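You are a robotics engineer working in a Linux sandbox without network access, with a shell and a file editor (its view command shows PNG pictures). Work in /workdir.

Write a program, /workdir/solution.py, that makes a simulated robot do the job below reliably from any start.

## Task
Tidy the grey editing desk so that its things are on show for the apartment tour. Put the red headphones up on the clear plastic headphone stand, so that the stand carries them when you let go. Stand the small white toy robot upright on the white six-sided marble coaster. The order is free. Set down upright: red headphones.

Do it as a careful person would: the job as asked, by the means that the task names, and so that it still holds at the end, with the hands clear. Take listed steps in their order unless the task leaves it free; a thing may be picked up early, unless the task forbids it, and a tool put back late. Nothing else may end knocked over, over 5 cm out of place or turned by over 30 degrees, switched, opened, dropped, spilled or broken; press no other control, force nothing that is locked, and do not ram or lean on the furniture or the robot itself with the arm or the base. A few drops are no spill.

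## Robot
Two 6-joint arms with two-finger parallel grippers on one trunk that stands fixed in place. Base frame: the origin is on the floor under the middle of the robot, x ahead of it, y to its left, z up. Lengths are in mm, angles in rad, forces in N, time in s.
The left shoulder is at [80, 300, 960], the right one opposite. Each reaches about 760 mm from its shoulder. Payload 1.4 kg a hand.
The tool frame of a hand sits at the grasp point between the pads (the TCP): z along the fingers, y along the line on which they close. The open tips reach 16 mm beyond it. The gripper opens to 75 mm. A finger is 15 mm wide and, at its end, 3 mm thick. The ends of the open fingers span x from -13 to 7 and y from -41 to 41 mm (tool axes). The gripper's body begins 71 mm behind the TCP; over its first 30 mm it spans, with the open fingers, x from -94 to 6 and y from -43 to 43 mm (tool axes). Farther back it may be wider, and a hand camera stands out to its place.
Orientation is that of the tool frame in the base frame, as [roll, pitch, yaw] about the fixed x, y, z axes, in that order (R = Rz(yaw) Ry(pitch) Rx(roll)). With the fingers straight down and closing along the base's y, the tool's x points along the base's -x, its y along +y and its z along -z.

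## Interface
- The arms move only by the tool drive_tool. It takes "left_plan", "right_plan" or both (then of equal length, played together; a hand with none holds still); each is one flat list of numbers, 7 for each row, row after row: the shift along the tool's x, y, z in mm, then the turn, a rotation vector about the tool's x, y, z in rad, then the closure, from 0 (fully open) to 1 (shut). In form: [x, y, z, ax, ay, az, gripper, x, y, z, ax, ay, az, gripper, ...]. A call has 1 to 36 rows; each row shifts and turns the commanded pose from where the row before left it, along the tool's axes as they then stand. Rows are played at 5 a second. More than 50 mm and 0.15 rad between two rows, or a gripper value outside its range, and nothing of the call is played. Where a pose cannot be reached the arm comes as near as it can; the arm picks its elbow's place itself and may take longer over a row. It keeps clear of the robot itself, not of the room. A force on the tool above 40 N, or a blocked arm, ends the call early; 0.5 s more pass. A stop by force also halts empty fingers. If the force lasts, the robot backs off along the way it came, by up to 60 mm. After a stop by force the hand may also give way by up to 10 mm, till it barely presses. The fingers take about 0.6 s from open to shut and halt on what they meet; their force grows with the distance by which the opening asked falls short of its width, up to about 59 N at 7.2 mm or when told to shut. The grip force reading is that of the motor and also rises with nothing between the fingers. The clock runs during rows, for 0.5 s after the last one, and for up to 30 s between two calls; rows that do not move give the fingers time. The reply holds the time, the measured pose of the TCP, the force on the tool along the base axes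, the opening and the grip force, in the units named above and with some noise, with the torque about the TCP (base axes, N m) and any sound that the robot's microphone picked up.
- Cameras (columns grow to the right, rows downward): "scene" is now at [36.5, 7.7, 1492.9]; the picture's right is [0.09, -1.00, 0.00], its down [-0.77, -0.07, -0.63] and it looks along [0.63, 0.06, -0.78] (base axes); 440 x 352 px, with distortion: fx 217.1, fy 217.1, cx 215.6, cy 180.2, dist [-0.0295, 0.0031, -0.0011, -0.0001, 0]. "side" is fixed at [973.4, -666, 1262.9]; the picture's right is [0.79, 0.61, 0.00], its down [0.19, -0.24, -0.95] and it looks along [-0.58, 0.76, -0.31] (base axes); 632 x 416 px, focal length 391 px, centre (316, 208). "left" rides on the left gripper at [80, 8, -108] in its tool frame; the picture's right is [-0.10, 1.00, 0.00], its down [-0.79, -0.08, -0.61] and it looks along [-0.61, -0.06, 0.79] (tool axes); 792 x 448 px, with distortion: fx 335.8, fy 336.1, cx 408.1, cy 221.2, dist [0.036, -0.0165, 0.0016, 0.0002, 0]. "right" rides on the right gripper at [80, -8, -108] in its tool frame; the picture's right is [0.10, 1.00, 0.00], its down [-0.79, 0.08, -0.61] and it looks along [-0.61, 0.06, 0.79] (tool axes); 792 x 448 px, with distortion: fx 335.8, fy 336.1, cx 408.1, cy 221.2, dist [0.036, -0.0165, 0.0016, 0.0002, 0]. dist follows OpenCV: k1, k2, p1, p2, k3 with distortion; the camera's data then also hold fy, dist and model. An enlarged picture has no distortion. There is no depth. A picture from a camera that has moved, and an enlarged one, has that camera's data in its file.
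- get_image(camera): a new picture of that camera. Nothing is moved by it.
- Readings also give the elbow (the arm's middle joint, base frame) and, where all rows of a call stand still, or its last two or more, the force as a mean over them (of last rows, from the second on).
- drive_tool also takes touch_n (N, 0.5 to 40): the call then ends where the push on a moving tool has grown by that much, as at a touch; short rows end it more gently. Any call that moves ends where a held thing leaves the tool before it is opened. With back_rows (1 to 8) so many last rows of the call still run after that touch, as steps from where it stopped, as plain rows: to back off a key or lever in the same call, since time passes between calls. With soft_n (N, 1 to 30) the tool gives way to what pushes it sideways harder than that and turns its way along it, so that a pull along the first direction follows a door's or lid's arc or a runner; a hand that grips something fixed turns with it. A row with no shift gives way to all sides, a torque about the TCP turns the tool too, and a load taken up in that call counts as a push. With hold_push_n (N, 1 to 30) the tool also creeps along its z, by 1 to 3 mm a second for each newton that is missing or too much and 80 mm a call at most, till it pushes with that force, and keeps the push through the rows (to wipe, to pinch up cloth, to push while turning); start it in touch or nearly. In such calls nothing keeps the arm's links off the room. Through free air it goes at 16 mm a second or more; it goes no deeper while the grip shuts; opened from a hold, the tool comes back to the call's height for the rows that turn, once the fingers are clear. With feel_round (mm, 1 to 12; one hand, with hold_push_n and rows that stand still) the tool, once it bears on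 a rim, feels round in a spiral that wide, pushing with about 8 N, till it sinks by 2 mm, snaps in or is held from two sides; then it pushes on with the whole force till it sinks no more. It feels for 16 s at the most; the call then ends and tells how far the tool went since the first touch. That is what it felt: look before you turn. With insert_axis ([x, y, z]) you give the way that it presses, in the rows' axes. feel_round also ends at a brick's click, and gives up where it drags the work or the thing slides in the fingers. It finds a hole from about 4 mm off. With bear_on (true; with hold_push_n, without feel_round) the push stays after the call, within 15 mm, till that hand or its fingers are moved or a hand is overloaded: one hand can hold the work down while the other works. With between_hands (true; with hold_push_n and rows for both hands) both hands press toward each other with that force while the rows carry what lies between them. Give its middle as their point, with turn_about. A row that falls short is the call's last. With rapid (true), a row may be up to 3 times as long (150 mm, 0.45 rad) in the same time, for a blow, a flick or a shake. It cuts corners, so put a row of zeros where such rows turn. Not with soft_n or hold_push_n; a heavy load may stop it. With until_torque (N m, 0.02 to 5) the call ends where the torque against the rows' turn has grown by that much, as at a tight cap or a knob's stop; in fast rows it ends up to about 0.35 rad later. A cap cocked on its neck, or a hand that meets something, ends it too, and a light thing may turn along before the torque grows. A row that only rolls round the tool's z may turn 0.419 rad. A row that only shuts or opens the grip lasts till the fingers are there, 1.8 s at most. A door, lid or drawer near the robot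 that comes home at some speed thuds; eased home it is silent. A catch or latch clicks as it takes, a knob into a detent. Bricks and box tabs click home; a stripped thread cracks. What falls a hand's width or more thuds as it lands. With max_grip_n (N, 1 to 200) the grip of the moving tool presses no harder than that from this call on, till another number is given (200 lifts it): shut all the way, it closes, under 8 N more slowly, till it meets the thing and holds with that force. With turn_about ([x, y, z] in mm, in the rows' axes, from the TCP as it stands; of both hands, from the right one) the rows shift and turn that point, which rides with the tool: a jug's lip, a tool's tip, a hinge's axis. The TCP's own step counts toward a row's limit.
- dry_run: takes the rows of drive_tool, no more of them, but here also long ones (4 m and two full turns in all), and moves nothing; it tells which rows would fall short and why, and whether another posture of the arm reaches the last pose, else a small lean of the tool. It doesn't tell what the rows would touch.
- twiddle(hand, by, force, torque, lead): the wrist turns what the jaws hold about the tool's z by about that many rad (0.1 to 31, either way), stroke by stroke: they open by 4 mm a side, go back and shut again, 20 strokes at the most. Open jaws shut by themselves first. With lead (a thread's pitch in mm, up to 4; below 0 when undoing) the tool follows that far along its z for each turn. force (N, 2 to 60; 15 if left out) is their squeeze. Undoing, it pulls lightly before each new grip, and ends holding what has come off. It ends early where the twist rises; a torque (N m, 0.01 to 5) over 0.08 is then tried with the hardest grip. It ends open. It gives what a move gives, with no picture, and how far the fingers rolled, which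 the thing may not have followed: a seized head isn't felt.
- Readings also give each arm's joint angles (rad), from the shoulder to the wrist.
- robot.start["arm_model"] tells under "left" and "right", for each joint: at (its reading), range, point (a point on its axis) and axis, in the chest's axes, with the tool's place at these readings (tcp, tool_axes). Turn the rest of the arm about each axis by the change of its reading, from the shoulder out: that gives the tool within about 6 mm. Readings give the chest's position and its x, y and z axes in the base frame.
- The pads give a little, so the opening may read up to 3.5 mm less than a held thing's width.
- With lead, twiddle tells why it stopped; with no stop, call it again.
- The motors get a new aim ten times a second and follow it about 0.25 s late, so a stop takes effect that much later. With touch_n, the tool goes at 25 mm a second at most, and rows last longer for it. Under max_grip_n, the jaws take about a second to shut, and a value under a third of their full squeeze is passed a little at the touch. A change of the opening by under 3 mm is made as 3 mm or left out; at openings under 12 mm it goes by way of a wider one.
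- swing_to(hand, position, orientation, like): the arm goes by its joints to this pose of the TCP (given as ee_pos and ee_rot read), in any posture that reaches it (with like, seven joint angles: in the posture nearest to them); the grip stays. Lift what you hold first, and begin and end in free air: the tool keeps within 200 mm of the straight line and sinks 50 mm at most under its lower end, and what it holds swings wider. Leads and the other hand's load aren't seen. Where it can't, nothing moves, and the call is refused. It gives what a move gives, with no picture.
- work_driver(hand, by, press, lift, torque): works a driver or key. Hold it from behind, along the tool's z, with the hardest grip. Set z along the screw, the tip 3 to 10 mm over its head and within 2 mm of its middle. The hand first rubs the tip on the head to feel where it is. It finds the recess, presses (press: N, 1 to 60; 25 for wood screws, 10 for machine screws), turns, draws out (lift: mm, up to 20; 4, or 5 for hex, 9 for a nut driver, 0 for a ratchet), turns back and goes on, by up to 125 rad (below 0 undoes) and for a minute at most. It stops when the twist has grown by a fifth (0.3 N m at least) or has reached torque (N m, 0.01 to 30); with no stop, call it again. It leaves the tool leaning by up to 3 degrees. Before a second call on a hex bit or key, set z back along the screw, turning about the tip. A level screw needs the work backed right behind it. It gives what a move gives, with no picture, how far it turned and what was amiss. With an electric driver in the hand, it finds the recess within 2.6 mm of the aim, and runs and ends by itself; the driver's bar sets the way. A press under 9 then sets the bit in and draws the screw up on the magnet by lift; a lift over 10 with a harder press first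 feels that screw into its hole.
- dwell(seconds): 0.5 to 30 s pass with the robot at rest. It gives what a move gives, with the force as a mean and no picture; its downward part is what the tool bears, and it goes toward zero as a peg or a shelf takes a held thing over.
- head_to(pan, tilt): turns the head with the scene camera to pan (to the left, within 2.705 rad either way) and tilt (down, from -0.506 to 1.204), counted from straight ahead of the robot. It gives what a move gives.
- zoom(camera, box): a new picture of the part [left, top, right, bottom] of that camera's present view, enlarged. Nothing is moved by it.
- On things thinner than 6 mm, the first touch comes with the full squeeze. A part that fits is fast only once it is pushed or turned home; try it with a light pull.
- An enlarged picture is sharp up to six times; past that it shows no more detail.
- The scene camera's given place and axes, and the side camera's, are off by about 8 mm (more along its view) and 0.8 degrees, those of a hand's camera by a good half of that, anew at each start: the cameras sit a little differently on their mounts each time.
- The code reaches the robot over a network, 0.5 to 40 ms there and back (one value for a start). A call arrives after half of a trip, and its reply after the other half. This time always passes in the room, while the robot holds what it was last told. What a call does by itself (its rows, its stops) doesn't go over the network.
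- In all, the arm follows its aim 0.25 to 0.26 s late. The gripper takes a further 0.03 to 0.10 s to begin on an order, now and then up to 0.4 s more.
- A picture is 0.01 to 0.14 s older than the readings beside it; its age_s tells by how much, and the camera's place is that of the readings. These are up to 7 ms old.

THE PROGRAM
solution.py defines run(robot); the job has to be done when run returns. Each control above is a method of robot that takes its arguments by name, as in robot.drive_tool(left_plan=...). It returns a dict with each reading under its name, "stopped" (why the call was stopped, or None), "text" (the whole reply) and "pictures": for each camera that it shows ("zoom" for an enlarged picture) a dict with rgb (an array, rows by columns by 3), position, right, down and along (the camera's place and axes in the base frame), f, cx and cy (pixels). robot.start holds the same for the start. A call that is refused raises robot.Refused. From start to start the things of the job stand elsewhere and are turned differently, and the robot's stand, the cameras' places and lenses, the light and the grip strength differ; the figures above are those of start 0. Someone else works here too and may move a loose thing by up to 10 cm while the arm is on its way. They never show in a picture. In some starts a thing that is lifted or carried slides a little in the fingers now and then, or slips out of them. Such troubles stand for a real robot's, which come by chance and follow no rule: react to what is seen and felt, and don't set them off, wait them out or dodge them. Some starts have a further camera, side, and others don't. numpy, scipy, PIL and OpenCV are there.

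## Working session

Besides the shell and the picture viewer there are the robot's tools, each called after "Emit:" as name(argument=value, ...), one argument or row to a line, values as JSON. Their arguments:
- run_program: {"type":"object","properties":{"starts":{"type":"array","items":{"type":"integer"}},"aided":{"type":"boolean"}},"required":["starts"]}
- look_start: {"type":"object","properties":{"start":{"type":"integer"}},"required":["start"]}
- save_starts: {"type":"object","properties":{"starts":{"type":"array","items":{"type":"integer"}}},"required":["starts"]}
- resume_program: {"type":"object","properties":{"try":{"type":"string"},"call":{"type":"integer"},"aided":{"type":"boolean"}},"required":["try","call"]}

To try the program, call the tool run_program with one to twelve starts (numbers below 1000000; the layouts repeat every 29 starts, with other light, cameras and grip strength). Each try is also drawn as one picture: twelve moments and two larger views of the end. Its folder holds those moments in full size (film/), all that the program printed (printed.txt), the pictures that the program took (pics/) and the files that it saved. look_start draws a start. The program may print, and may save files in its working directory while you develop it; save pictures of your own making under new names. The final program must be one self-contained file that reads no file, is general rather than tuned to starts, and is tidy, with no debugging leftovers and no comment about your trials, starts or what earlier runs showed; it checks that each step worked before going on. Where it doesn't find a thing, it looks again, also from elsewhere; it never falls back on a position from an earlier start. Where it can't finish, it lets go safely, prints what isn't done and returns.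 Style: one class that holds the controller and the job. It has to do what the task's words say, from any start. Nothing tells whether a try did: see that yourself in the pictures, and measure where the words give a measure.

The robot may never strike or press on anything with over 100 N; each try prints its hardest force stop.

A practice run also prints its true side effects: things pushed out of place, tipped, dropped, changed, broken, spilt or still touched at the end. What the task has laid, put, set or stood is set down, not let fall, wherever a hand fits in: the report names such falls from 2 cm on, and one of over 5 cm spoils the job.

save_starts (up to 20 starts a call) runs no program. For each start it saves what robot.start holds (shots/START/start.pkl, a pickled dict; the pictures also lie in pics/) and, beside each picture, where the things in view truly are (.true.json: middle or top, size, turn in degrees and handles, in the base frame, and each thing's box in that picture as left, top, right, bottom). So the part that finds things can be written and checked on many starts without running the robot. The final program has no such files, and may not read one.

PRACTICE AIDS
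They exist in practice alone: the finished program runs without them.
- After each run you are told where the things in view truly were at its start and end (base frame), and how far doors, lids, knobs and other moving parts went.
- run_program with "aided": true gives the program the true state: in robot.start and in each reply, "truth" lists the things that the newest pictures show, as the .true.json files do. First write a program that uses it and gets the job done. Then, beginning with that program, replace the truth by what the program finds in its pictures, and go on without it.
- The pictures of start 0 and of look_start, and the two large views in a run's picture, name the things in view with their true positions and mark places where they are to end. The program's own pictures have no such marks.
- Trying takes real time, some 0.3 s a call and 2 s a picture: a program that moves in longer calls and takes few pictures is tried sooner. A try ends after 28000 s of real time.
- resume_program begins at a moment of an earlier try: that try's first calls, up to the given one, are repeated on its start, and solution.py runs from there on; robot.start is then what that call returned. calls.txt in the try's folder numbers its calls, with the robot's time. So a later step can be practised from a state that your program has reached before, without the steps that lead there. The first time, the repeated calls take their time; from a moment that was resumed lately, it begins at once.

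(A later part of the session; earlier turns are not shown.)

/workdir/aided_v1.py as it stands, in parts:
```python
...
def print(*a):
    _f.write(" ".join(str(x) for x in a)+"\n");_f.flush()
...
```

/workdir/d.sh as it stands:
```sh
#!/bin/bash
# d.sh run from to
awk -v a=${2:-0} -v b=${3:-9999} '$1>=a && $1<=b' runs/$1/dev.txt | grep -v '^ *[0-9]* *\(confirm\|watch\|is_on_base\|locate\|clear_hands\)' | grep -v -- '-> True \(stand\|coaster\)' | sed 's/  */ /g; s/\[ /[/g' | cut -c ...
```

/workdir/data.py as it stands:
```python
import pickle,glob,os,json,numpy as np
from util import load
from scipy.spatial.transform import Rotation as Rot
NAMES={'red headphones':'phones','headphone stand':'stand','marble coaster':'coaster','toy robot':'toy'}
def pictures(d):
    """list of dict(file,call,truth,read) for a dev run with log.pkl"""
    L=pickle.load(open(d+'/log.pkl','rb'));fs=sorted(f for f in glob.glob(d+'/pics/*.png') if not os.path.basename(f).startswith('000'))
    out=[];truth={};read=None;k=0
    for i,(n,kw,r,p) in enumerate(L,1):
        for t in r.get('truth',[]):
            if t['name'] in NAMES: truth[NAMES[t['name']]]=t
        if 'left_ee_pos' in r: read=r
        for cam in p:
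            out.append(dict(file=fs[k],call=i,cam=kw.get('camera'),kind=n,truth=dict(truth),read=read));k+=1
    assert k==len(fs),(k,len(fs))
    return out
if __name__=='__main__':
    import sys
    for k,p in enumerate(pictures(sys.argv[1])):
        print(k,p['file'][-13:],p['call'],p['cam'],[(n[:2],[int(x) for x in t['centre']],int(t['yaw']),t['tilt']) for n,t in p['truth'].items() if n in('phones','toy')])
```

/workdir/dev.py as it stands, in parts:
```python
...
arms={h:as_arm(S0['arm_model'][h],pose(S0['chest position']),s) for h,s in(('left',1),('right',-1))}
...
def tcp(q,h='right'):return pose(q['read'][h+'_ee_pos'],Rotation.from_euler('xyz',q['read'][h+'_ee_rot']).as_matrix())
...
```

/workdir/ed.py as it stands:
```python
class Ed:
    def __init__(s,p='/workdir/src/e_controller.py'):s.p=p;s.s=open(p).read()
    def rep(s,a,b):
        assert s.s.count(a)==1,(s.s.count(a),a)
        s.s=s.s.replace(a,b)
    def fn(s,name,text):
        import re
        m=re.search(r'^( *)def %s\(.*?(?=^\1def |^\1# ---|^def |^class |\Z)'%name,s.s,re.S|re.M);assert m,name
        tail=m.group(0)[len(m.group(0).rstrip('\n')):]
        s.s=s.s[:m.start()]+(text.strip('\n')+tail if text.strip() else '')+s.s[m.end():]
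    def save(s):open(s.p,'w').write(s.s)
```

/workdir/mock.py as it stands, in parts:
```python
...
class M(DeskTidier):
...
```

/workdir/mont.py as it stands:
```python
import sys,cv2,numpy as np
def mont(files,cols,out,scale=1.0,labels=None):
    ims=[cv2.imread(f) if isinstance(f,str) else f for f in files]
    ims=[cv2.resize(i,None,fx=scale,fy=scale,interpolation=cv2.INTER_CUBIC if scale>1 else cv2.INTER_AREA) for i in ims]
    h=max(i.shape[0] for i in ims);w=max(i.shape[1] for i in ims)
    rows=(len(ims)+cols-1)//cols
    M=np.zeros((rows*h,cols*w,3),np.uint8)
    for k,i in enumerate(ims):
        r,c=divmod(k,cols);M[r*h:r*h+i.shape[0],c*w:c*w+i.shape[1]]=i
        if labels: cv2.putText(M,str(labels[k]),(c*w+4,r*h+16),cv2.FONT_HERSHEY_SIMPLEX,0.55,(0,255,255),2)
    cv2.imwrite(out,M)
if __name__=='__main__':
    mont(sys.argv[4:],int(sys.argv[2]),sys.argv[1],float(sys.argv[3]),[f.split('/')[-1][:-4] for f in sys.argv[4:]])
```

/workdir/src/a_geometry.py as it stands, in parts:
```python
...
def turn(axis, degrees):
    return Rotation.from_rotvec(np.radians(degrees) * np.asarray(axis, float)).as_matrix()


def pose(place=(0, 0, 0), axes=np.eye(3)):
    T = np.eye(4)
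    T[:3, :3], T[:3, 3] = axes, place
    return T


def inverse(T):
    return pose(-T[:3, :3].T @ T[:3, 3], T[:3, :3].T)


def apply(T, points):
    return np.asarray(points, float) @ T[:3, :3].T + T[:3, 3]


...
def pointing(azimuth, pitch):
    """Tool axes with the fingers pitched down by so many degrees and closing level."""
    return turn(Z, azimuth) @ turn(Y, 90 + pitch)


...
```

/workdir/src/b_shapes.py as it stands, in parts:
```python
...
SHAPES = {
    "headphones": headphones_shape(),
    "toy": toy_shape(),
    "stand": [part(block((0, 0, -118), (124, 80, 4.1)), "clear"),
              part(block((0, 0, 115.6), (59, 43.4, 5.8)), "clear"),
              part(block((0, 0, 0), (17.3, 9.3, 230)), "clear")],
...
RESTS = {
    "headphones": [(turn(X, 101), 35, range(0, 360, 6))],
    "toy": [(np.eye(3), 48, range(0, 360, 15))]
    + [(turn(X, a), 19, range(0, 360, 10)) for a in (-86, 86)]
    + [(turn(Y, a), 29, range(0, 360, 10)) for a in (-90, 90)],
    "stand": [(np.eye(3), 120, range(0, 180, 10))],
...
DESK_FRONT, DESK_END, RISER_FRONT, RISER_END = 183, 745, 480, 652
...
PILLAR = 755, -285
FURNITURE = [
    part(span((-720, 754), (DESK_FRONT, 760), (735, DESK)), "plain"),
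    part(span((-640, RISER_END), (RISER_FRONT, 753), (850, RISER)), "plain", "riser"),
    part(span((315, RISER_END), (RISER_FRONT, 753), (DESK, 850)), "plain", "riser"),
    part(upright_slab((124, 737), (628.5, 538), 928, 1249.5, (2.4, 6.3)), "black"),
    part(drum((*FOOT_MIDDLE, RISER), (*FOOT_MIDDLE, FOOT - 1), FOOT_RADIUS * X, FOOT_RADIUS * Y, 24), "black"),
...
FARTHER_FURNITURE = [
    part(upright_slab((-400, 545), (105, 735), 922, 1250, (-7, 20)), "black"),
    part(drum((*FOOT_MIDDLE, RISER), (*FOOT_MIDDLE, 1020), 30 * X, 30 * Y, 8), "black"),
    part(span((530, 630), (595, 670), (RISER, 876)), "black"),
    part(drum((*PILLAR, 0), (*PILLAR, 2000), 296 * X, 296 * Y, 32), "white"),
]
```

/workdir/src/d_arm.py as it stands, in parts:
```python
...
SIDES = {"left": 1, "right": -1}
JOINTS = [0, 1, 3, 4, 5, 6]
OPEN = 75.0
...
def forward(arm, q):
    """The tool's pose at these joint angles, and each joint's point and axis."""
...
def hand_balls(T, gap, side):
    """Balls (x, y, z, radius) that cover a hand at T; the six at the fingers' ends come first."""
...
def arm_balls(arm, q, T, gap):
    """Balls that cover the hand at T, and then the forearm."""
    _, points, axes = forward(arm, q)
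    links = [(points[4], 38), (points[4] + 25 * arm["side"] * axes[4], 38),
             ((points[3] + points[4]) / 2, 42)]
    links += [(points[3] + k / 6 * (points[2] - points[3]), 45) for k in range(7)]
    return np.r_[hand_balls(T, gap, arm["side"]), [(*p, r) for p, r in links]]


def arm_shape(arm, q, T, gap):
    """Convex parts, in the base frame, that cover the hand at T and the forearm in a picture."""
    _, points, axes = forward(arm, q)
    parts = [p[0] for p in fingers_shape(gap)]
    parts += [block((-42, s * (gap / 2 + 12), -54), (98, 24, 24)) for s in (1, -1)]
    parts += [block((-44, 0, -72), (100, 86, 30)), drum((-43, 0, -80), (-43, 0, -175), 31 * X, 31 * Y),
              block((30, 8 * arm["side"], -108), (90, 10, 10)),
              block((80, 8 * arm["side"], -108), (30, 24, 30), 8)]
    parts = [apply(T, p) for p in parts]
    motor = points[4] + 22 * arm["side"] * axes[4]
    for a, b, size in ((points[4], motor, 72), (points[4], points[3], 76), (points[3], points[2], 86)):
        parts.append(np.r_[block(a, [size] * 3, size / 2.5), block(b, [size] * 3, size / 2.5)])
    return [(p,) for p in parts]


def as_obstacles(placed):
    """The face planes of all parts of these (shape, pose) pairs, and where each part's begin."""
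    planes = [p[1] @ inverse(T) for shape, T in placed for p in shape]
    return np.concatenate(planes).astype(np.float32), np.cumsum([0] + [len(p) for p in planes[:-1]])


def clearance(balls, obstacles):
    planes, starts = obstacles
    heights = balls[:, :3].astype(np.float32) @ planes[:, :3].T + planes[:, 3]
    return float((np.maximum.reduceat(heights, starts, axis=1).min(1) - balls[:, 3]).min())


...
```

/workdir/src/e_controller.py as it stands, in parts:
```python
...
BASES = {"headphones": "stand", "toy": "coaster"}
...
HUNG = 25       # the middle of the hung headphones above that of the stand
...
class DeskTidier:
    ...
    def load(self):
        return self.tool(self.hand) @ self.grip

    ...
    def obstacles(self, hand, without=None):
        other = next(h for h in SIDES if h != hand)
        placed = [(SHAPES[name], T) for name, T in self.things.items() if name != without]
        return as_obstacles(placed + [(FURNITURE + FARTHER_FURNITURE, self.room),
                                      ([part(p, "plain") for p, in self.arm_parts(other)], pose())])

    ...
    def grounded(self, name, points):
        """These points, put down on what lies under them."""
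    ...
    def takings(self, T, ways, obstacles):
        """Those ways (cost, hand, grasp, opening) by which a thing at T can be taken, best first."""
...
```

View /workdir/runs/015_start211/film.png

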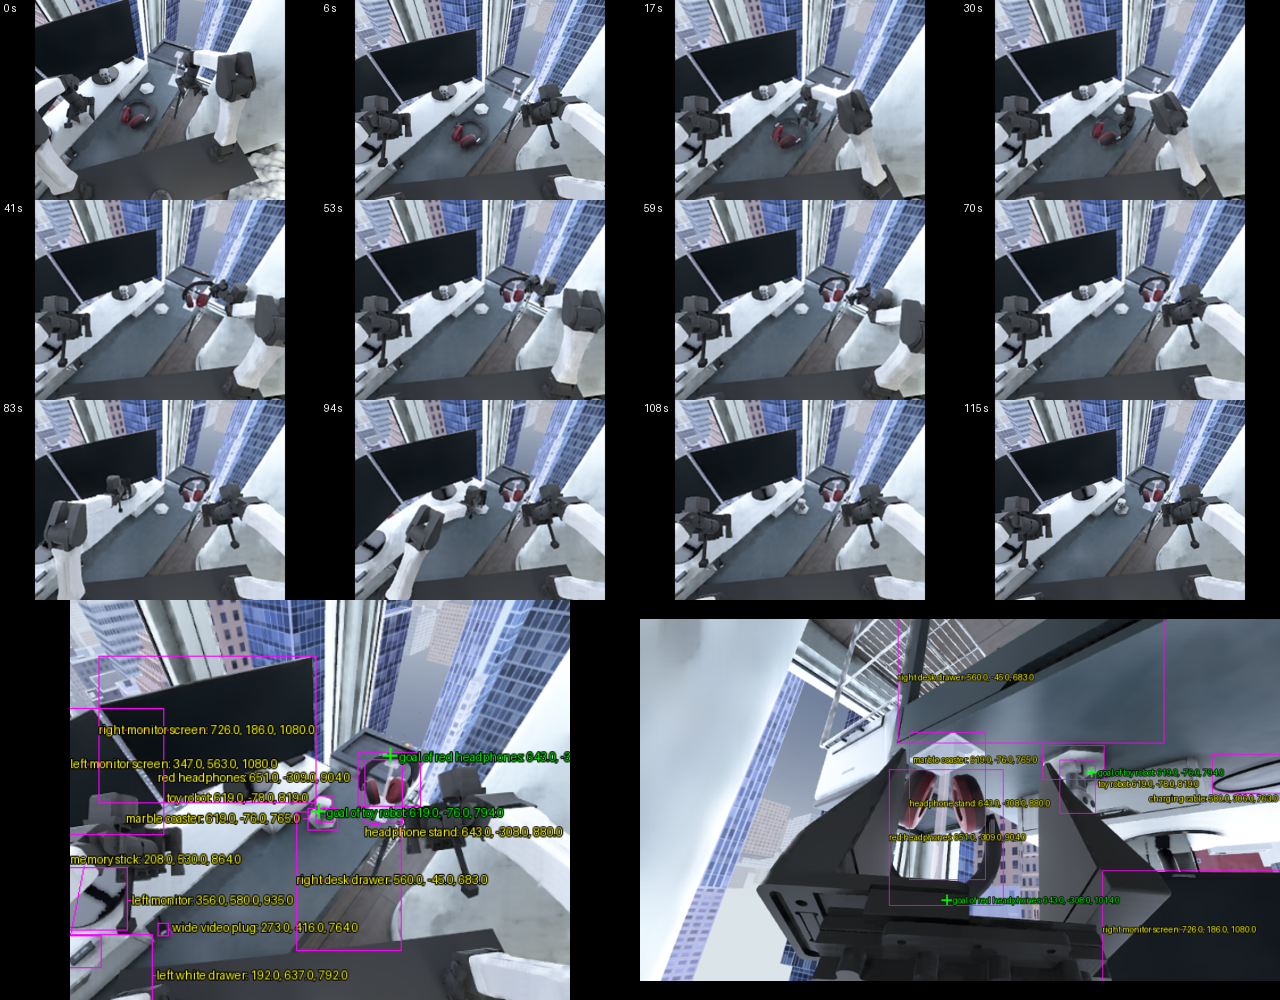

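```bash
cd /workdir; ./d.sh 015_start211 0 40 170 | grep -v "search \(head\|fing\|toy\|coast\)\|-> [0-9]"; python - <<'P'
from dev import *
L=pickle.load(open('runs/015_start211/log.pkl','rb'));a=arms['right']
room=pose((0,0,0),turn(Z,-45));pil=apply(room,(*PILLAR,0));print(pil)
ob=as_obstacles([(FARTHER_FURNITURE[3:],room)])
for i in [36,38,44,46,53,55,56,57,58,59,60,61,62,63,64]:
    c,k,r,p=L[i-1]
    if c!='drive_tool':continue
    T=tcp(dict(read=r));q=np.array(r['right_joint angles'])[JOINTS];B=arm_balls(a,q,T,r['right_finger_gap'])
    d=np.linalg.norm(B[:,:2]-pil[:2],axis=1)-296-B[:,3];j=d.argmin()
    print(i,T[:3,3],'z',T[:3,2]*100,'q',np.degrees(q),'clear %.0f ball %d'%(d[j],j),B[j],len(B))
P
```

```text
 0 survey headphones
 1 drive left 9 t=2 [331. 328.7 980. ] F [4.0, -0.2, 3.1] gap 74.9 
 2 drive right 9 t=5 [334.7 -296.6 968.5] F [6.1, 0.8, 3.2] gap 74.9 
 4 search room 25 0.69 [-13. -33.8 -1.4] yaw -45 tilt 1.0 1.2s
 5 search stand 54 0.84 [630.7 -338.3 880.4] yaw 142 tilt 0.1 0.7s
 10 -> True headphones [411.2 -2.9 796.7] yaw 44 tilt 101.2
 12 -> True toy [662.4 142.5 915.3] yaw -93 tilt 1.9
 12 -> False off [-154.5 269.2 -222.1]
 12 plan headphones
 12 -> right g0 stop None
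 12 pick headphones right
 12 travel right
 13 drive right 10 t=14 [376.5 -102.4 922.4] F [-8.4, -4.7, -1.4] gap 74.9 
 14 sight right headphones 42 45
 15 -> [411.2 -2.9 795. ] yaw 43 tilt 101.0 bias [-16.5 -32.9 3.2] lean [-1.6 2.8 -0.1] mount 0.62
 16 drive right 8 t=17 [389. -105.4 857. ] F [-4.7, -2.6, 0.2] gap 74.9 
 16 sight right headphones 15 15
 17 -> [411.2 -2.9 795. ] yaw 43 tilt 101.0 bias [-15.6 -36.1 3.6] lean [-1.3 3.4 -0.1] mount 0.64
 18 drive right 4 t=19 [391.4 -98.7 826.1] F [-4.4, -2.5, 2.2] gap 74.9 
 19 drive right 1 t=20 [385.1 -100.5 818.1] F [6.2, 2.1, -0.2] gap 74.9 
 20 drive right 1 t=21 [384.3 -101.8 818.7] F [5.0, 1.6, -0.8] gap 74.9 
 21 drive right 1 t=22 [385.4 -101.4 820.5] F [-3.0, -1.1, -0.8] gap 74.9 
 21 sight right headphones 12 10
 22 -> [411.2 -2.9 795. ] yaw 43 tilt 101.0 bias [-15.9 -35.6 2.8] lean [-1. 3.2 -0. ] mount 0.64
 23 drive right 4 t=24 [386.8 -93.6 799.1] F [0.5, -0.5, 1.7] gap 74.9 
 24 drive right 2 t=25 [378.4 -96.3 783.3] F [-7.4, -4.5, 0.6] gap 74.9 
 25 drive right 1 t=26 [380.8 -95.8 783.6] F [-2.2, -1.1, -0.5] gap 74.9 
 26 drive right 4 t=27 [380.1 -94.4 784.5] F [-2.5, -1.4, 1.1] gap 31.0 
 26 draw_clear
 27 drive right 4 t=29 [376.2 -103.9 795.1] F [4.1, 2.4, -6.0] gap 31.0 load [407.6 -12. 800.2] yaw 42 tilt 99.9 
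 28 drive right 3 t=30 [383. -97.9 812. ] F [6.6, 2.9, -4.6] gap 31.0 load [414.4 -6.3 820.5] yaw 42 tilt 99.9 
 28 carry
 29 search stand 18 0.64 [631.9 -338.2 880.3] yaw 141 tilt 0.4 0.2s
 29 search stand 0 0.00 None 0.0s
 30 drive right 9 t=33 [471.8 -218.2 874.2] F [6.4, 3.1, -2.2] gap 30.7 load [486.2 -122.6 871.2] yaw 54 tilt 67.5 
 31 search stand 18 0.60 [632.2 -338.6 880.2] yaw 142 tilt 0.3 0.1s
 31 search stand 0 0.00 None 0.0s
 32 drive right 9 t=36 [515.2 -323.4 915.7] F [4.9, 2.7, -1.7] gap 30.4 load [519.4 -230.5 879.9] yaw 72 tilt 31.0 
 33 search stand 18 0.64 [631.3 -338.8 880.3] yaw 141 tilt 0.2 0.1s
 33 search stand 0 0.00 None 0.0s
 34 drive right 9 t=39 [534.5 -420. 980. ] F [2.5, 0.7, 0.3] gap 29.4 load [547.3 -332.3 923.4] yaw 85 tilt 4.3 
 35 -> [631.9 -338.2 905.3] yaw 90 tilt 0.0
 35 hang
 36 drive right 7 t=41 [559.2 -426.9 994.1] F [-4.7, 1.3, -2.4] gap 29.4 load [560.2 -336.3 934. ] yaw 89 tilt 1.2 
 38 drive right 4 t=43 [585.8 -431.2 996.4] F [-5.3, 1.6, -2.4] gap 29.4 load [585.8 -343.2 935.4] yaw 90 tilt 0.3 
 40 drive right 1 t=44 [587.3 -423.3 994.7] F [-3.8, 0.0, -3.9] gap 29.4 load [586.7 -338.4 933.6] yaw 90 tilt 0.3 
[ 332.3 -735.4    0. ]
36 [ 575.1 -391.3  991.3] z [98.1 18.7 -4.3] q [-17.1  18.5 126.6 -52.4  62.1 -21. ] clear 3 ball 25 [ 413.7 -408.7 1104.7   38. ] 34
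38 [ 601.7 -395.6  993.6] z [97.9 19.3 -6.7] q [-16.4  22.3 118.8 -46.7  62.5 -23.4] clear 4 ball 26 [ 404.6 -401.3 1068.4   42. ] 34
44 [ 634.  -387.3  992.9] z [97.8 19.9 -6.7] q [-14.2  27.7 110.7 -44.1  64.4 -23. ] clear 15 ball 27 [ 399.6 -386.  1050.6   45. ] 34
46 [ 644.2 -387.7  990.9] z [97.8 19.5 -7.5] q [-13.9  29.5 107.7 -42.5  64.9 -22.6] clear 16 ball 27 [ 410.  -386.8 1050.8   45. ] 34
53 [ 647.8 -387.9  967.9] z [97.9 19.9 -5.1] q [-13.9  33.7 109.  -49.4  64.8 -22.4] clear 16 ball 27 [ 412.2 -387.3 1021.3   45. ] 34
55 [ 648.5 -387.6  972.4] z [98.  19.8 -3.4] q [-13.9  33.6 109.  -50.5  64.7 -21.9] clear 16 ball 27 [ 412.  -387.3 1022.    45. ] 34
56 [ 577.6 -397.7  972.1] z [97.7 20.9 -4.9] q [-18.3  22.4 126.4 -55.6  59.7 -22.2] clear -5 ball 25 [ 417.4 -418.1 1086.    38. ] 34
57 [ 535.6 -378.5  984.8] z [95.4 29.4 -5.4] q [-19.6  13.2 135.  -54.4  53.4 -22. ] clear -9 ball 25 [ 378.9 -413.5 1100.1   38. ] 34
58 [ 524.7 -370.7  986.2] z [94.5 32.1 -6.2] q [-19.7  10.8 137.  -53.3  51.5 -22.1] clear -8 ball 25 [ 370.3 -411.2 1102.8   38. ] 34
59 [ 515.5 -366.   987.6] z [93.7 34.2 -6.8] q [-20.1   8.8 138.6 -52.2  49.9 -22.1] clear -8 ball 25 [ 362.9 -410.9 1104.4   38. ] 34
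60 [ 499.5 -358.5  990.7] z [92.2 38.  -7.7] q [-20.8   5.2 140.9 -50.1  46.9 -22.2] clear -8 ball 25 [ 350.5 -410.4 1109.5   38. ] 34
61 [ 482.9 -347.9  992.7] z [89.8 43.2 -8.8] q [-21.4   1.7 143.  -47.3  43.1 -22.5] clear -8 ball 25 [ 339.3 -409.6 1113.1   38. ] 34
62 [ 453.7 -329.4  996.2] z [ 84.5  52.5 -10.6] q [-22.7  -4.5 145.7 -40.7  35.9 -23.5] clear -8 ball 25 [ 322.  -409.6 1120.    38. ] 34
63 [ 434.3 -316.9  998.4] z [ 79.7  59.2 -12.1] q [-23.5  -8.3 146.5 -34.4  30.6 -24.8] clear -9 ball 25 [ 314.2 -410.5 1123.7   38. ] 34
64 [ 335.  -298.5  969.4] z [ 50.3  -1.2 -86.4] q [  0.8 -17.6 124.2  43.2  91.1   1.3] clear 75 ball 9 [ 342.7 -346.7 1034.7   18. ] 34
```

```bash
cd /workdir; for r in 015_start201 015_start203 011_start24; do n=$(grep -m1 "left the tool" runs/$r/dev.txt | awk '{print $1}'); ./d.sh $r $((n-6)) $((n+9)) 200 | grep "drive left\|search toy\|-> .*toy\|stop" | cut -c1-190; echo; done; grep -h "bias" runs/01[135]_*/dev.txt | sed 's/.*bias//; s/lean.*//' | awk 'NR%6==1' | tr -d '\n' | sed 's/  */ /g'
```

```text
259 drive left 4 t=262 [674.9 175.1 946.6] F [-7.1, 1.5, 0.2] gap 74.9 
260 drive left 4 t=264 [675.5 174.7 946.5] F [-3.9, 1.0, 0.0] gap 52.5 
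261 drive left 4 t=266 [663.7 176.9 949.9] F [0.5, -0.4, -3.0] gap 52.5 load [665.1 177.5 920.3] yaw -93 tilt 3.1 
262 drive left 4 t=267 [667. 175.5 976.4] F [6.7, -1.1, -1.1] gap 52.5 load [669.8 175.7 946.9] yaw -93 tilt 0.4 
264 search toy 17 0.72 [669. 175.5 947.5] yaw -93 tilt 1.0 0.3s
265 drive left 7 t=271 [653.5 68.5 992.6] F [-6.2, 3.4, -1.4] gap 6.5 load [658.3 69.3 964. ] yaw -89 tilt 6.7 !!! ['stopped in row 6 (left hand): the held thing left the tool; the commanded
266 drive left 6 t=272 [601.3 66.4 1023.6] F [9.1, -4.5, 0.9] gap 0.0 
267 drive left 17 t=276 [336. 334.2 977. ] F [1.4, -1.4, 0.5] gap 74.9 
271 search toy 72 0.44 [859.6 -156.2 807.3] yaw 43 tilt 1.2 0.8s
271 search toy 432 0.63 [701. 73.8 877.9] yaw -129 tilt 88.2 4.0s
271 search toy 72 0.48 [871.4 -158.7 799. ] yaw 54 tilt 6.8 0.8s
272 search toy 24 0.24 [715.1 68.5 908.5] yaw 114 tilt 0.9 0.2s
272 search toy 144 0.62 [702.4 73.7 878.5] yaw -129 tilt 86.8 0.5s
272 search toy 24 0.24 [702. 64.3 915.8] yaw -50 tilt 3.6 0.3s
272 -> True toy [702.2 73.7 878.7] yaw -129 tilt 86.8

 70 drive left 4 t=64 [659.3 188.4 947.1] F [-6.5, 1.4, 0.4] gap 75.0 
 71 drive left 4 t=67 [659.7 189.2 944.4] F [-0.9, 0.3, 1.7] gap 53.0 
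 72 drive left 4 t=68 [652.4 190.9 954.3] F [4.9, -1.7, -3.7] gap 53.0 load [656.2 190.6 926.8] yaw -92 tilt 2.0 
 73 drive left 3 t=69 [649.5 190.3 973.9] F [4.1, -1.2, -2.4] gap 53.0 load [654. 189.8 946.5] yaw -92 tilt 0.4 
 75 search toy 17 0.65 [654.6 190.5 947.4] yaw -92 tilt 1.2 0.2s
 76 drive left 6 t=72 [644.7 79.5 999.4] F [-2.7, 0.5, 0.4] gap 28.1 load [647.7 78.6 972.6] yaw -97 tilt 6.0 !!! ['stopped in row 6 (left hand): the held thing left the tool; the commanded 
 77 drive left 4 t=74 [644.8 79.6 999.4] F [0.6, -0.1, 0.4] gap 75.0 
 78 drive left 18 t=78 [328.9 346.2 970.7] F [0.8, -1.3, -1.5] gap 75.0 
 82 search toy 72 0.48 [653.6 179. 916.3] yaw -162 tilt 2.5 0.7s
 82 search toy 432 0.51 [690.8 49.5 888.1] yaw 1 tilt 90.5 3.6s
 82 search toy 72 0.50 [658.3 180.5 911.7] yaw -162 tilt 4.3 0.7s
 83 search toy 24 0.28 [713.2 61.9 907. ] yaw 16 tilt 3.4 0.2s
 83 search toy 144 0.41 [689.9 46.5 889.8] yaw 48 tilt 89.4 0.4s
 83 search toy 24 0.34 [719.8 61.5 897.4] yaw 15 tilt 8.2 0.2s
 83 -> False toy None
 84 search toy 72 0.48 [656. -208.2 807.9] yaw 13 tilt 2.7 0.6s
 84 search toy 432 0.50 [682.7 -213.3 789.3] yaw 81 tilt 89.2 2.9s
 84 search toy 72 0.53 [659.4 -210.6 808. ] yaw 3 tilt 12.3 0.6s
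 85 search toy 24 0.33 [673. -224.6 808. ] yaw 42 tilt 0.2 0.2s
 85 search toy 144 0.25 [705.6 -227.5 779.1] yaw 49 tilt 85.6 0.4s
 85 search toy 24 0.37 [680.5 -226.6 810.4] yaw 52 tilt 15.8 0.2s
 85 -> False toy None

 70 drive left 4 t=64 [683.5 201.3 946.7] F [-7.9, 0.2, 0.5] gap 74.9 
 71 drive left 4 t=66 [684.4 201.3 947.1] F [-2.5, 0.4, 0.9] gap 52.6 
 72 drive left 4 t=67 [673.4 202.4 952. ] F [2.3, -0.6, -1.9] gap 52.6 load [674.7 202.6 921.8] yaw -94 tilt 2.6 TRUE [697. 209. 921.] yaw -93 tilt 3 
 73 drive left 3 t=69 [674. 201.5 975. ] F [8.8, -1.6, -1.0] gap 52.3 load [676.3 201.5 944.9] yaw -94 tilt 0.7 TRUE [697. 209. 942.] yaw -91 tilt 1 
 75 search toy 17 0.68 [673.4 202.2 943.3] yaw -91 tilt 1.5 TRUE [697. 209. 942.] yaw -91 tilt 1 0.2s
 76 drive left 8 t=71 [641.8 58.4 999.4] F [0.6, 0.2, -0.8] gap 30.5 load [650.6 55.9 969. ] yaw -103 tilt 18.8 TRUE [425. 237. 781.] yaw 38 tilt 91 !!! ['heard: thud', 'stopped in row 8 (le
 76 XX carry the left arm was stopped: stopped in row 8 (left hand): the held thing left the tool; the commanded pose is now the measured one
 78 search toy 17 0.21 [659.2 51.5 966. ] yaw -106 tilt 25.4 TRUE [422. 237. 782.] yaw 33 tilt 89 0.2s
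 80 search toy 17 0.23 [607.8 64.7 986.7] yaw -108 tilt 30.1 TRUE [420. 235. 780.] yaw 31 tilt 88 0.2s
 81 drive left 5 t=74 [558.2 47.1 934.2] F [6.7, -2.8, -0.3] gap 0.0 load [561.7 46. 902.7] yaw -111 tilt 8.6 TRUE [420. 235. 780.] yaw 31 tilt 88 
 82 drive left 6 t=75 [508.2 69. 966.3] F [4.9, -1.5, -1.5] gap 0.0 
 83 drive left 14 t=79 [304.6 322.5 977.3] F [2.9, -1.1, 0.2] gap 74.9 

 [34.2 1.6 -4.4] [ 5.6 13.6 1.8] [-2.6 18.6 -1. ] [7.5 4.2 0.6] [-23.3 -3.7 1.4] [-7.6 1.9 -0.9] [-7.3 -5.6 -3.5] [-0.3 -8.6 -0.2] [ 5.2 -22.4 -0.9] [5.6 9.7 1.3] [ -5.3 -22. 2.8] [ 8.6 -18.6 -0.1] [-1.1 20.8 1.5] [ 3.7 -13.8 2.1] [ 3.8 2.3 -0.3] [-10.5 -2.4 -1.5] [36.4 2.8 2.1] [ 6.2 -20.9 0.1] [-2. 0.6 -0.8] [ 4.4 -4.1 -1.9] [ 4.4 -5. -6.1] [ 4.3 -3.7 -7.2] [ 0. -0.8 -5.4] [ 30.9 -14.8 0.8] [-8.4 9.2 0.6] [ 2.9 -11.1 -4.8] [-3.6 12.9 1. ] [11. -6.3 -2.9] [ 2.8 -3.8 -4.6] [24.5 -5.9 0.8] [ -6. -23.3 0.2] [ -1.2 -10.6 -0.6] [-16.5 -32.9 3.2] [ 6. -9.2 -0.5] 
```

```bash
cd /workdir; export OMP_NUM_THREADS=1 OPENBLAS_NUM_THREADS=1; python - <<'P'
from ed import Ed
e=Ed('/workdir/src/d_arm.py')
e.fn('arm_balls','''
def forearm(arm, q, T):
    """The wrist, the way to its motor, the bend before it and the elbow, for a hand that is seen at T."""
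    tool, points, axes = forward(arm, q)
    points = points + (T - tool)[:3, 3]
    return points[4], arm["side"] * axes[4], points[3], points[2]


def arm_balls(arm, q, T, gap):
    """Balls that cover the hand at T, and then the forearm."""
    wrist, motor, bend, elbow = forearm(arm, q, T)
    links = [(wrist, 38), (wrist + 25 * motor, 38), ((wrist + bend) / 2, 42)]
    links += [(bend + k / 6 * (elbow - bend), 45) for k in range(7)]
    return np.r_[hand_balls(T, gap, arm["side"]), [(*p, r) for p, r in links]]
''')
e.rep('''    _, points, axes = forward(arm, q)
    parts = [p[0]''','''    wrist, motor, bend, elbow = forearm(arm, q, T)
    parts = [p[0]''')
e.rep('''    motor = points[4] + 22 * arm["side"] * axes[4]
    for a, b, size in ((points[4], motor, 72), (points[4], points[3], 76), (points[3], points[2], 86)):''','''    for a, b, size in ((wrist, wrist + 22 * motor, 72), (wrist, bend, 76), (bend, elbow, 86)):''')
e.save()
P
cat > wide.py <<'P'
from mock import *
import collections
from multiprocessing import Pool
def sample(seed):
    rng=np.random.default_rng(seed);what='toy'
    while True:
        n=int(rng.integers(29));m=M(n)
        m.things['headphones']=pose(m.things['stand'][:3,3]+HUNG*Z,turn(Z,80))
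        a,b=m.things[what][:3,3],m.things[BASES[what]][:3,3]
        p=a+rng.uniform(0,1)*(b-a)+rng.normal(0,90,3)
        k=rng.choice([1,2,3,4],p=[.35,.35,.15,.15])
        axes,height,_=RESTS[what][k]
        T=pose(m.grounded(what,p[None])[0]+height*Z,turn(Z,rng.uniform(0,360))@axes)
        P=apply(T,np.concatenate([p[0] for p in SHAPES[what]]));c=apply(inverse(m.room),T[:3,3])
        if c[1]<DESK_FRONT+20 or c[0]>DESK_END-20 or c[1]>720:continue
        if c[2]>850 and (c[1]<RISER_FRONT+15 or c[0]>RISER_END-15):continue
        others=as_obstacles([(FURNITURE[1:]+FARTHER_FURNITURE,m.room)]+[(SHAPES[o],X_) for o,X_ in m.things.items() if o!=what])
        if clearance(np.c_[P+(0,0,5),np.zeros(len(P))],others)<0:continue
        m.things[what]=T;return m,T,c,k
def family():
    itself=as_obstacles([(SHAPES['toy'],pose())])
    for (az,w),pitch,skew,roll,(z,opening) in itertools.product(((90,53),(270,53),(0,41),(180,41)),range(-75,76,15),(0,15,-15,30,-30,45,-45),(0,180),((27,0),(-37,1))):
        axes=turn(Z,az)@turn(X,skew)@pointing(0,pitch)@turn(Z,roll)
        g=pose(z*Z-4*axes[:,2],axes)
        b=hand_balls(g,OPEN,0);c=min(clearance(b[:6],itself)+4,clearance(b[6:],itself))
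        if c>2:yield (az,pitch,skew,roll,z),g,w
F=list(family())
def one(seed):
    m,T,c,k=sample(seed);ob={h:m.obstacles(h,'toy') for h in SIDES}
    ways=[(0,h,g,w) for key,g,w in F for h in SIDES];t=time.time()
    tk=m.takings(T,ways,ob);keys={id(g):key for key,g,w in F}
    return c,apply(inverse(m.room),apply(T,40*Z)),k,[(w[0],w[1],keys[id(w[2])]) for w in tk],time.time()-t
def chart(R_,col):
    im=np.full((650,900,3),255,np.uint8);px=lambda p:(int(p[0]+100),int(800-p[1]))
    for pts,*_ in FURNITURE+FARTHER_FURNITURE:cv2.polylines(im,[cv2.convexHull(np.array([px(p) for p in pts]))],True,(150,150,150))
    for r in R_:cv2.arrowedLine(im,px(2*r[0]-r[1]),px(r[1]),col(r),1 if r[2]>2 else 2,cv2.LINE_AA,tipLength=.25)
    cv2.imwrite('v/cover.png',im)
if __name__=='__main__':
    print(len(F),collections.Counter((k[0]%180,k[4],abs(k[2])) for k,_,_ in F))
    with Pool(2) as pool:R_=pool.map(one,range(240),1)
    pickle.dump(R_,open('v/wide.pkl','wb'))
    for nm,f in (('skew0',lambda k:k[2]==0),('skew15',lambda k:abs(k[2])<=15),('skew30',lambda k:abs(k[2])<=30),('0/30',lambda k:abs(k[2]) in(0,30)),('all',lambda k:1),('head',lambda k:k[4]>0),('head30',lambda k:k[4]>0 and abs(k[2])<=30),('roll0',lambda k:k[3]==0),('p60',lambda k:abs(k[1])<=60)):
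        print(nm,np.mean([any(f(w[2]) for w in r[3]) for r in R_]))
    print('time',np.mean([r[4] for r in R_]))
    chart(R_,lambda r:(0,0,255) if not r[3] else (0,160,0) if any(w[2][2]==0 for w in r[3]) else (0,160,255) if any(abs(w[2][2])<=30 for w in r[3]) else (255,0,255))
P
time python wide.py
```

```text
866 Counter({(90, 27, 15): 68, (0, 27, 15): 68, (90, -37, 15): 66, (90, 27, 30): 66, (0, -37, 15): 64, (0, 27, 30): 64, (90, -37, 30): 60, (0, -37, 30): 60, (90, 27, 45): 58, (0, 27, 45): 54, (0, -37, 45): 52, (90, -37, 45): 46, (90, -37, 0): 36, (90, 27, 0): 36, (0, 27, 0): 36, (0, -37, 0): 32})
skew0 0.5875
skew15 0.7
skew30 0.7666666666666667
0/30 0.7583333333333333
all 0.8083333333333333
head 0.6833333333333333
head30 0.6666666666666666
roll0 0.6125
p60 0.7666666666666667
time 0.16320111254851025
real	0m22.290s
user	0m42.984s
sys	0m0.525s
```

View /workdir/v/cover.png

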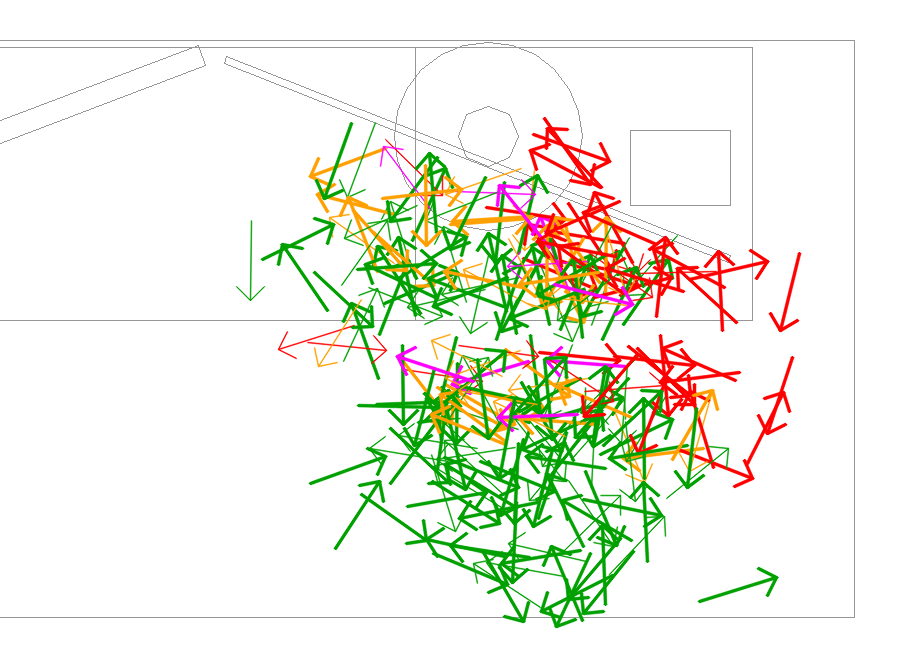

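```bash
cd /workdir; grep -n "XX\|-> \(left\|right\) g" runs/015_start201/dev.txt | grep -v "no hand\|XX survey\|XX put_aside\|XX clear_hands" | sed 's/  */ /g' | cut -d: -f2- | cut -c1-150 | head -40; ./d.sh 015_start201 188 250 170 | grep -v "search \(fing\|toy\|coast\|stand\)\|-> [0-9]\|True toy"
```

```text
 12 -> right g3 stop None
 50 XX hang the headphones don't line up with the stand
 73 XX hang the headphones don't line up with the stand
 97 -> right g0 stop None
135 XX hang the headphones don't line up with the stand
170 XX hang the headphones don't line up with the stand
198 XX lower the headphones did not come to rest where it should
198 XX set_down the headphones did not come to rest where it should
228 -> right g18 stop None
241 XX pick the hand does not get to the headphones
251 -> left g0 stop None
265 XX carry the toy slipped out of the fingers
296 -> right g18 stop None
339 XX hang the headphones don't line up with the stand
370 XX hang the headphones don't line up with the stand
371 XX draw_clear the right arm was stopped: stopped in row 2 (right hand): the arm was blocked; the commanded pose is now the measured one
405 -> right g18 stop None
420 XX watch the headphones can't be made out in the hand
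420 XX carry the headphones can't be made out in the hand
431 XX watch the headphones can't be made out in the hand
431 XX carry the headphones can't be made out in the hand
457 -> right g18 stop None
464 XX sight the headphones is not where it was seen
464 XX pick the headphones is not where it was seen
501 -> right g18 stop None
506 XX sight the headphones is not where it was seen
506 XX pick the headphones is not where it was seen
511 -> right g18 stop None
517 XX sight the headphones is not where it was seen
517 XX pick the headphones is not where it was seen
522 -> right g18 stop None
528 XX sight the headphones is not where it was seen
528 XX pick the headphones is not where it was seen
533 -> right g18 stop None
540 XX sight the headphones is not where it was seen
540 XX pick the headphones is not where it was seen
541 XX travel the right arm did not arrive
542 XX travel the right arm did not arrive
543 XX travel the right arm did not arrive
544 XX travel the right arm did not arrive
188 search headphones 17 0.69 [740.8 -164.3 921.5] yaw 101 tilt 8.7 0.4s
188 lower 795.0
189 drive right 1 t=175 [756.3 -243.2 982.1] F [-12.4, -2.6, 1.6] gap 25.5 load [741. -164.6 921.4] yaw 101 tilt 8.7 
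190 drive right 1 t=176 [756.8 -243. 990.1] F [-0.8, -0.5, -1.7] gap 25.5 load [742.8 -164.1 929.5] yaw 100 tilt 7.5 
191 drive right 1 t=177 [757.5 -242.9 980.2] F [-8.6, -2.0, 1.3] gap 25.5 load [743. -164.2 919.5] yaw 100 tilt 8.0 
192 drive right 1 t=178 [758.3 -242.6 975.9] F [-14.9, -3.5, 4.2] gap 25.5 load [743.9 -163.9 915.2] yaw 101 tilt 7.8 
193 drive right 1 t=178 [758.9 -242.7 969.5] F [-10.5, -3.3, 2.0] gap 25.5 load [744.7 -163.9 908.8] yaw 100 tilt 7.6 
194 drive right 1 t=179 [759.1 -243.1 968.2] F [-15.8, -2.5, 4.7] gap 25.5 load [745.5 -164.1 907.6] yaw 100 tilt 7.2 
195 drive right 1 t=180 [758.4 -243. 967.2] F [-10.1, -1.7, 3.6] gap 25.5 load [745.8 -163.9 906.6] yaw 100 tilt 6.5 
196 drive right 1 t=181 [758.2 -243. 966.1] F [-6.7, -2.2, 2.7] gap 25.5 load [746.2 -163.8 905.5] yaw 100 tilt 6.0 
197 drive right 1 t=182 [757.7 -243. 965.1] F [-7.6, -2.4, 2.8] gap 25.5 load [746.5 -163.7 904.5] yaw 100 tilt 5.5 
198 drive right 1 t=182 [756.6 -243. 963.2] F [-14.1, -3.6, 5.4] gap 25.5 load [746.2 -163.5 902.7] yaw 100 tilt 5.0 
198 XX lower the headphones did not come to rest where it should
198 XX set_down the headphones did not come to rest where it should
198 XX put_aside the headphones did not come to rest where it should
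198 put_aside
198 draw_clear
199 drive right 6 t=184 [755.7 -243.2 966.6] F [6.8, 1.4, -6.9] gap 25.5 load [743. -164.2 905.8] yaw 100 tilt 6.5 
200 drive right 5 t=186 [757.5 -242.1 979.2] F [5.1, 0.9, -7.1] gap 25.5 load [744.4 -163.5 918.1] yaw 101 tilt 6.9 
201 drive right 3 t=187 [757.9 -242.2 998.9] F [-5.1, -1.5, -1.3] gap 25.5 load [747.2 -163. 938. ] yaw 100 tilt 5.2 
202 drive right 14 t=187 [757.9 -242.2 999.1] F [-3.3, -1.1, -2.7] gap 25.5 load [747.2 -163. 938.2] yaw 100 tilt 5.2 !!! ['right hand out of reach, approached as far as 
202 carry
203 search headphones 17 0.69 [746.8 -161.9 939. ] yaw 101 tilt 5.1 0.4s
204 drive right 9 t=190 [758. -241.9 998.2] F [7.9, 0.8, -5.8] gap 25.5 load [746.7 -161.7 938.1] yaw 101 tilt 5.2 !!! ['right hand out of reach, approached as far as the
205 search headphones 17 0.68 [747.8 -162.1 936.7] yaw 101 tilt 5.4 0.4s
206 drive right 17 t=191 [758.1 -241. 996.9] F [7.6, 2.1, -6.2] gap 25.5 load [746.9 -161.6 935.1] yaw 101 tilt 5.9 !!! ['right hand out of reach, approached as far as th
207 search headphones 17 0.69 [746.9 -161.5 934.9] yaw 101 tilt 5.8 0.4s
208 drive right 24 t=192 [757.9 -240.7 996. ] F [2.1, 2.0, -3.7] gap 25.5 load [745.4 -161.8 933.5] yaw 101 tilt 6.7 !!! ['right hand out of reach, approached as far as t
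209 search headphones 17 0.69 [745.7 -161. 933.4] yaw 101 tilt 6.7 0.4s
210 drive right 28 t=194 [757.1 -238. 996.7] F [10.4, 1.7, -6.4] gap 25.5 load [743.8 -158.8 933.7] yaw 102 tilt 7.2 !!! ['right hand out of reach, approached as far as t
211 search headphones 17 0.69 [743. -160.2 934.3] yaw 102 tilt 7.2 0.4s
211 -> [393.7 75.9 795. ] yaw 180 tilt 101.0
211 set_down
212 drive right 36 t=195 [755.2 -230.5 995. ] F [6.3, 1.2, -6.4] gap 25.5 load [737.8 -154.7 930.9] yaw 103 tilt 9.3 !!! ['right hand out of reach, approached as far as t
213 drive right 36 t=203 [591.9 7.8 897.9] F [-1.7, -1.4, -4.2] gap 25.5 load [506.6 -9.5 847.1] yaw 156 tilt 72.0 
214 drive right 24 t=208 [482. 129.3 821.4] F [-5.2, -6.3, -2.0] gap 25.5 load [398.1 73.6 817.3] yaw -179 tilt 99.9 
215 drive right 3 t=209 [479.3 131.1 806.1] F [-4.4, -5.1, -2.1] gap 25.5 load [395.4 75.3 808.5] yaw -179 tilt 101.5 
216 search headphones 17 0.58 [400. 72.3 810. ] yaw -177 tilt 97.2 0.4s
217 drive right 3 t=211 [476.4 131.7 803.2] F [-8.3, -10.5, -0.7] gap 25.5 load [394.4 76.8 808. ] yaw -179 tilt 100.5 
218 search headphones 17 0.55 [394.8 75.2 810. ] yaw -179 tilt 100.9 0.4s
218 lower 795.0
219 drive right 1 t=212 [475.9 131.2 797.7] F [-5.8, -7.2, 0.6] gap 25.5 load [394.3 74.7 805.1] yaw -179 tilt 101.2 
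220 drive right 1 t=213 [476.6 131.9 795.4] F [1.1, -0.3, -1.7] gap 25.5 load [394.9 75.4 802.6] yaw -179 tilt 101.3 
221 drive right 1 t=214 [478.5 132.3 795. ] F [-4.5, -6.3, 2.1] gap 25.2 load [396.5 76.2 801.5] yaw 179 tilt 101.2 
221 let_go
222 drive right 4 t=215 [484. 136.2 800.7] F [-2.5, -5.1, 1.5] gap 56.4 
223 drive right 7 t=217 [457. 102.6 873.7] F [4.2, 5.1, -0.5] gap 56.4 
223 survey headphones
223 travel right
224 drive right 24 t=223 [334.3 -300.6 963.8] F [-0.2, 1.0, -3.1] gap 74.9 
227 search headphones 60 0.67 [397.5 77. 796.4] yaw -179 tilt 101.1 0.6s
227 search headphones 0 0.00 None 0.0s
227 search headphones 31 0.00 [781.7 -187.6 905.4] yaw -12 tilt 0.0 0.3s
227 search headphones 204 0.67 [397.1 77. 797.2] yaw -179 tilt 101.0 1.1s
227 -> True headphones [397.4 77. 796.5] yaw -179 tilt 101.2
228 -> False off [-408.8 353.8 -222.3]
228 plan headphones
228 -> right g18 stop None
228 pick headphones right
228 travel right
229 drive right 17 t=230 [293.1 82.9 920.2] F [-4.2, -10.3, -3.6] gap 74.9 
230 sight right headphones 42 20
231 search headphones 15 0.60 [398.4 80.8 800.4] yaw -178 tilt 100.1 0.6s
231 -> [397.4 77. 795. ] yaw -178 tilt 101.0 bias [4.4 -5. -6.1] lean [0.7 1.6 -0.2] mount 0.70
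232 drive right 7 t=233 [308.1 122.9 859.1] F [-5.0, -7.8, -0.8] gap 74.9 
232 sight right headphones 15 15
233 search headphones 15 0.49 [398.7 77. 795.7] yaw -178 tilt 100.0 0.6s
233 -> [397.4 77. 795. ] yaw -178 tilt 101.0 bias [3.3 -3.9 -7.3] lean [0.8 2.6 -0.2] mount 0.70
234 drive right 4 t=235 [313.1 121.6 820.4] F [5.3, 8.3, 0.6] gap 74.9 
235 drive right 1 t=235 [307.7 116.4 814.6] F [7.3, 11.8, -0.2] gap 74.9 
236 drive right 1 t=236 [308.5 119. 822.4] F [2.7, 2.6, -1.4] gap 74.9 
236 sight right headphones 12 10
237 search headphones 15 0.47 [394.9 80. 796.4] yaw -178 tilt 101.1 0.6s
237 -> [397.4 77. 795. ] yaw -178 tilt 101.0 bias [5.8 -7. -8.4] lean [0.6 2.6 -0.2] mount 0.70
238 drive right 4 t=238 [313.7 125.3 799. ] F [-2.0, -5.9, 0.3] gap 74.9 
239 drive right 2 t=239 [313.7 125. 787.3] F [-3.8, -6.6, -0.2] gap 74.9 
240 drive right 1 t=240 [312.6 122.4 783.2] F [0.3, -0.3, 1.7] gap 74.9 
241 drive right 1 t=241 [310.1 118.9 779.5] F [2.1, 3.6, -1.2] gap 74.9 
241 XX pick the hand does not get to the headphones
241 survey headphones
242 drive right 7 t=243 [308.2 113.8 849.3] F [-1.3, -4.3, -1.4] gap 74.9 
242 travel right
243 drive right 19 t=247 [335.8 -303.7 961.3] F [3.4, 0.2, 1.5] gap 74.9 
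246 search headphones 60 0.68 [397.5 76.9 796.5] yaw -179 tilt 101.1 0.6s
246 search headphones 0 0.00 None 0.0s
246 search headphones 31 0.00 [781.6 -187.5 905.5] yaw -12 tilt 0.0 0.3s
246 search headphones 204 0.68 [397. 76.8 797.5] yaw -179 tilt 101.0 1.1s
246 -> True headphones [397.4 76.9 796.7] yaw -179 tilt 101.1
247 -> False off [-408.8 353.6 -222.2]
247 survey toy
250 search headphones 60 0.67 [397.3 77. 796.7] yaw -179 tilt 101.1 0.6s
250 search headphones 0 0.00 None 0.0s
250 search headphones 31 0.00 [781.5 -187.4 905.6] yaw -12 tilt 0.0 0.3s
250 search headphones 204 0.68 [396.8 76.9 797.8] yaw -179 tilt 101.0 1.2s
250 -> True headphones [397.4 77. 796.5] yaw -179 tilt 101.1
```

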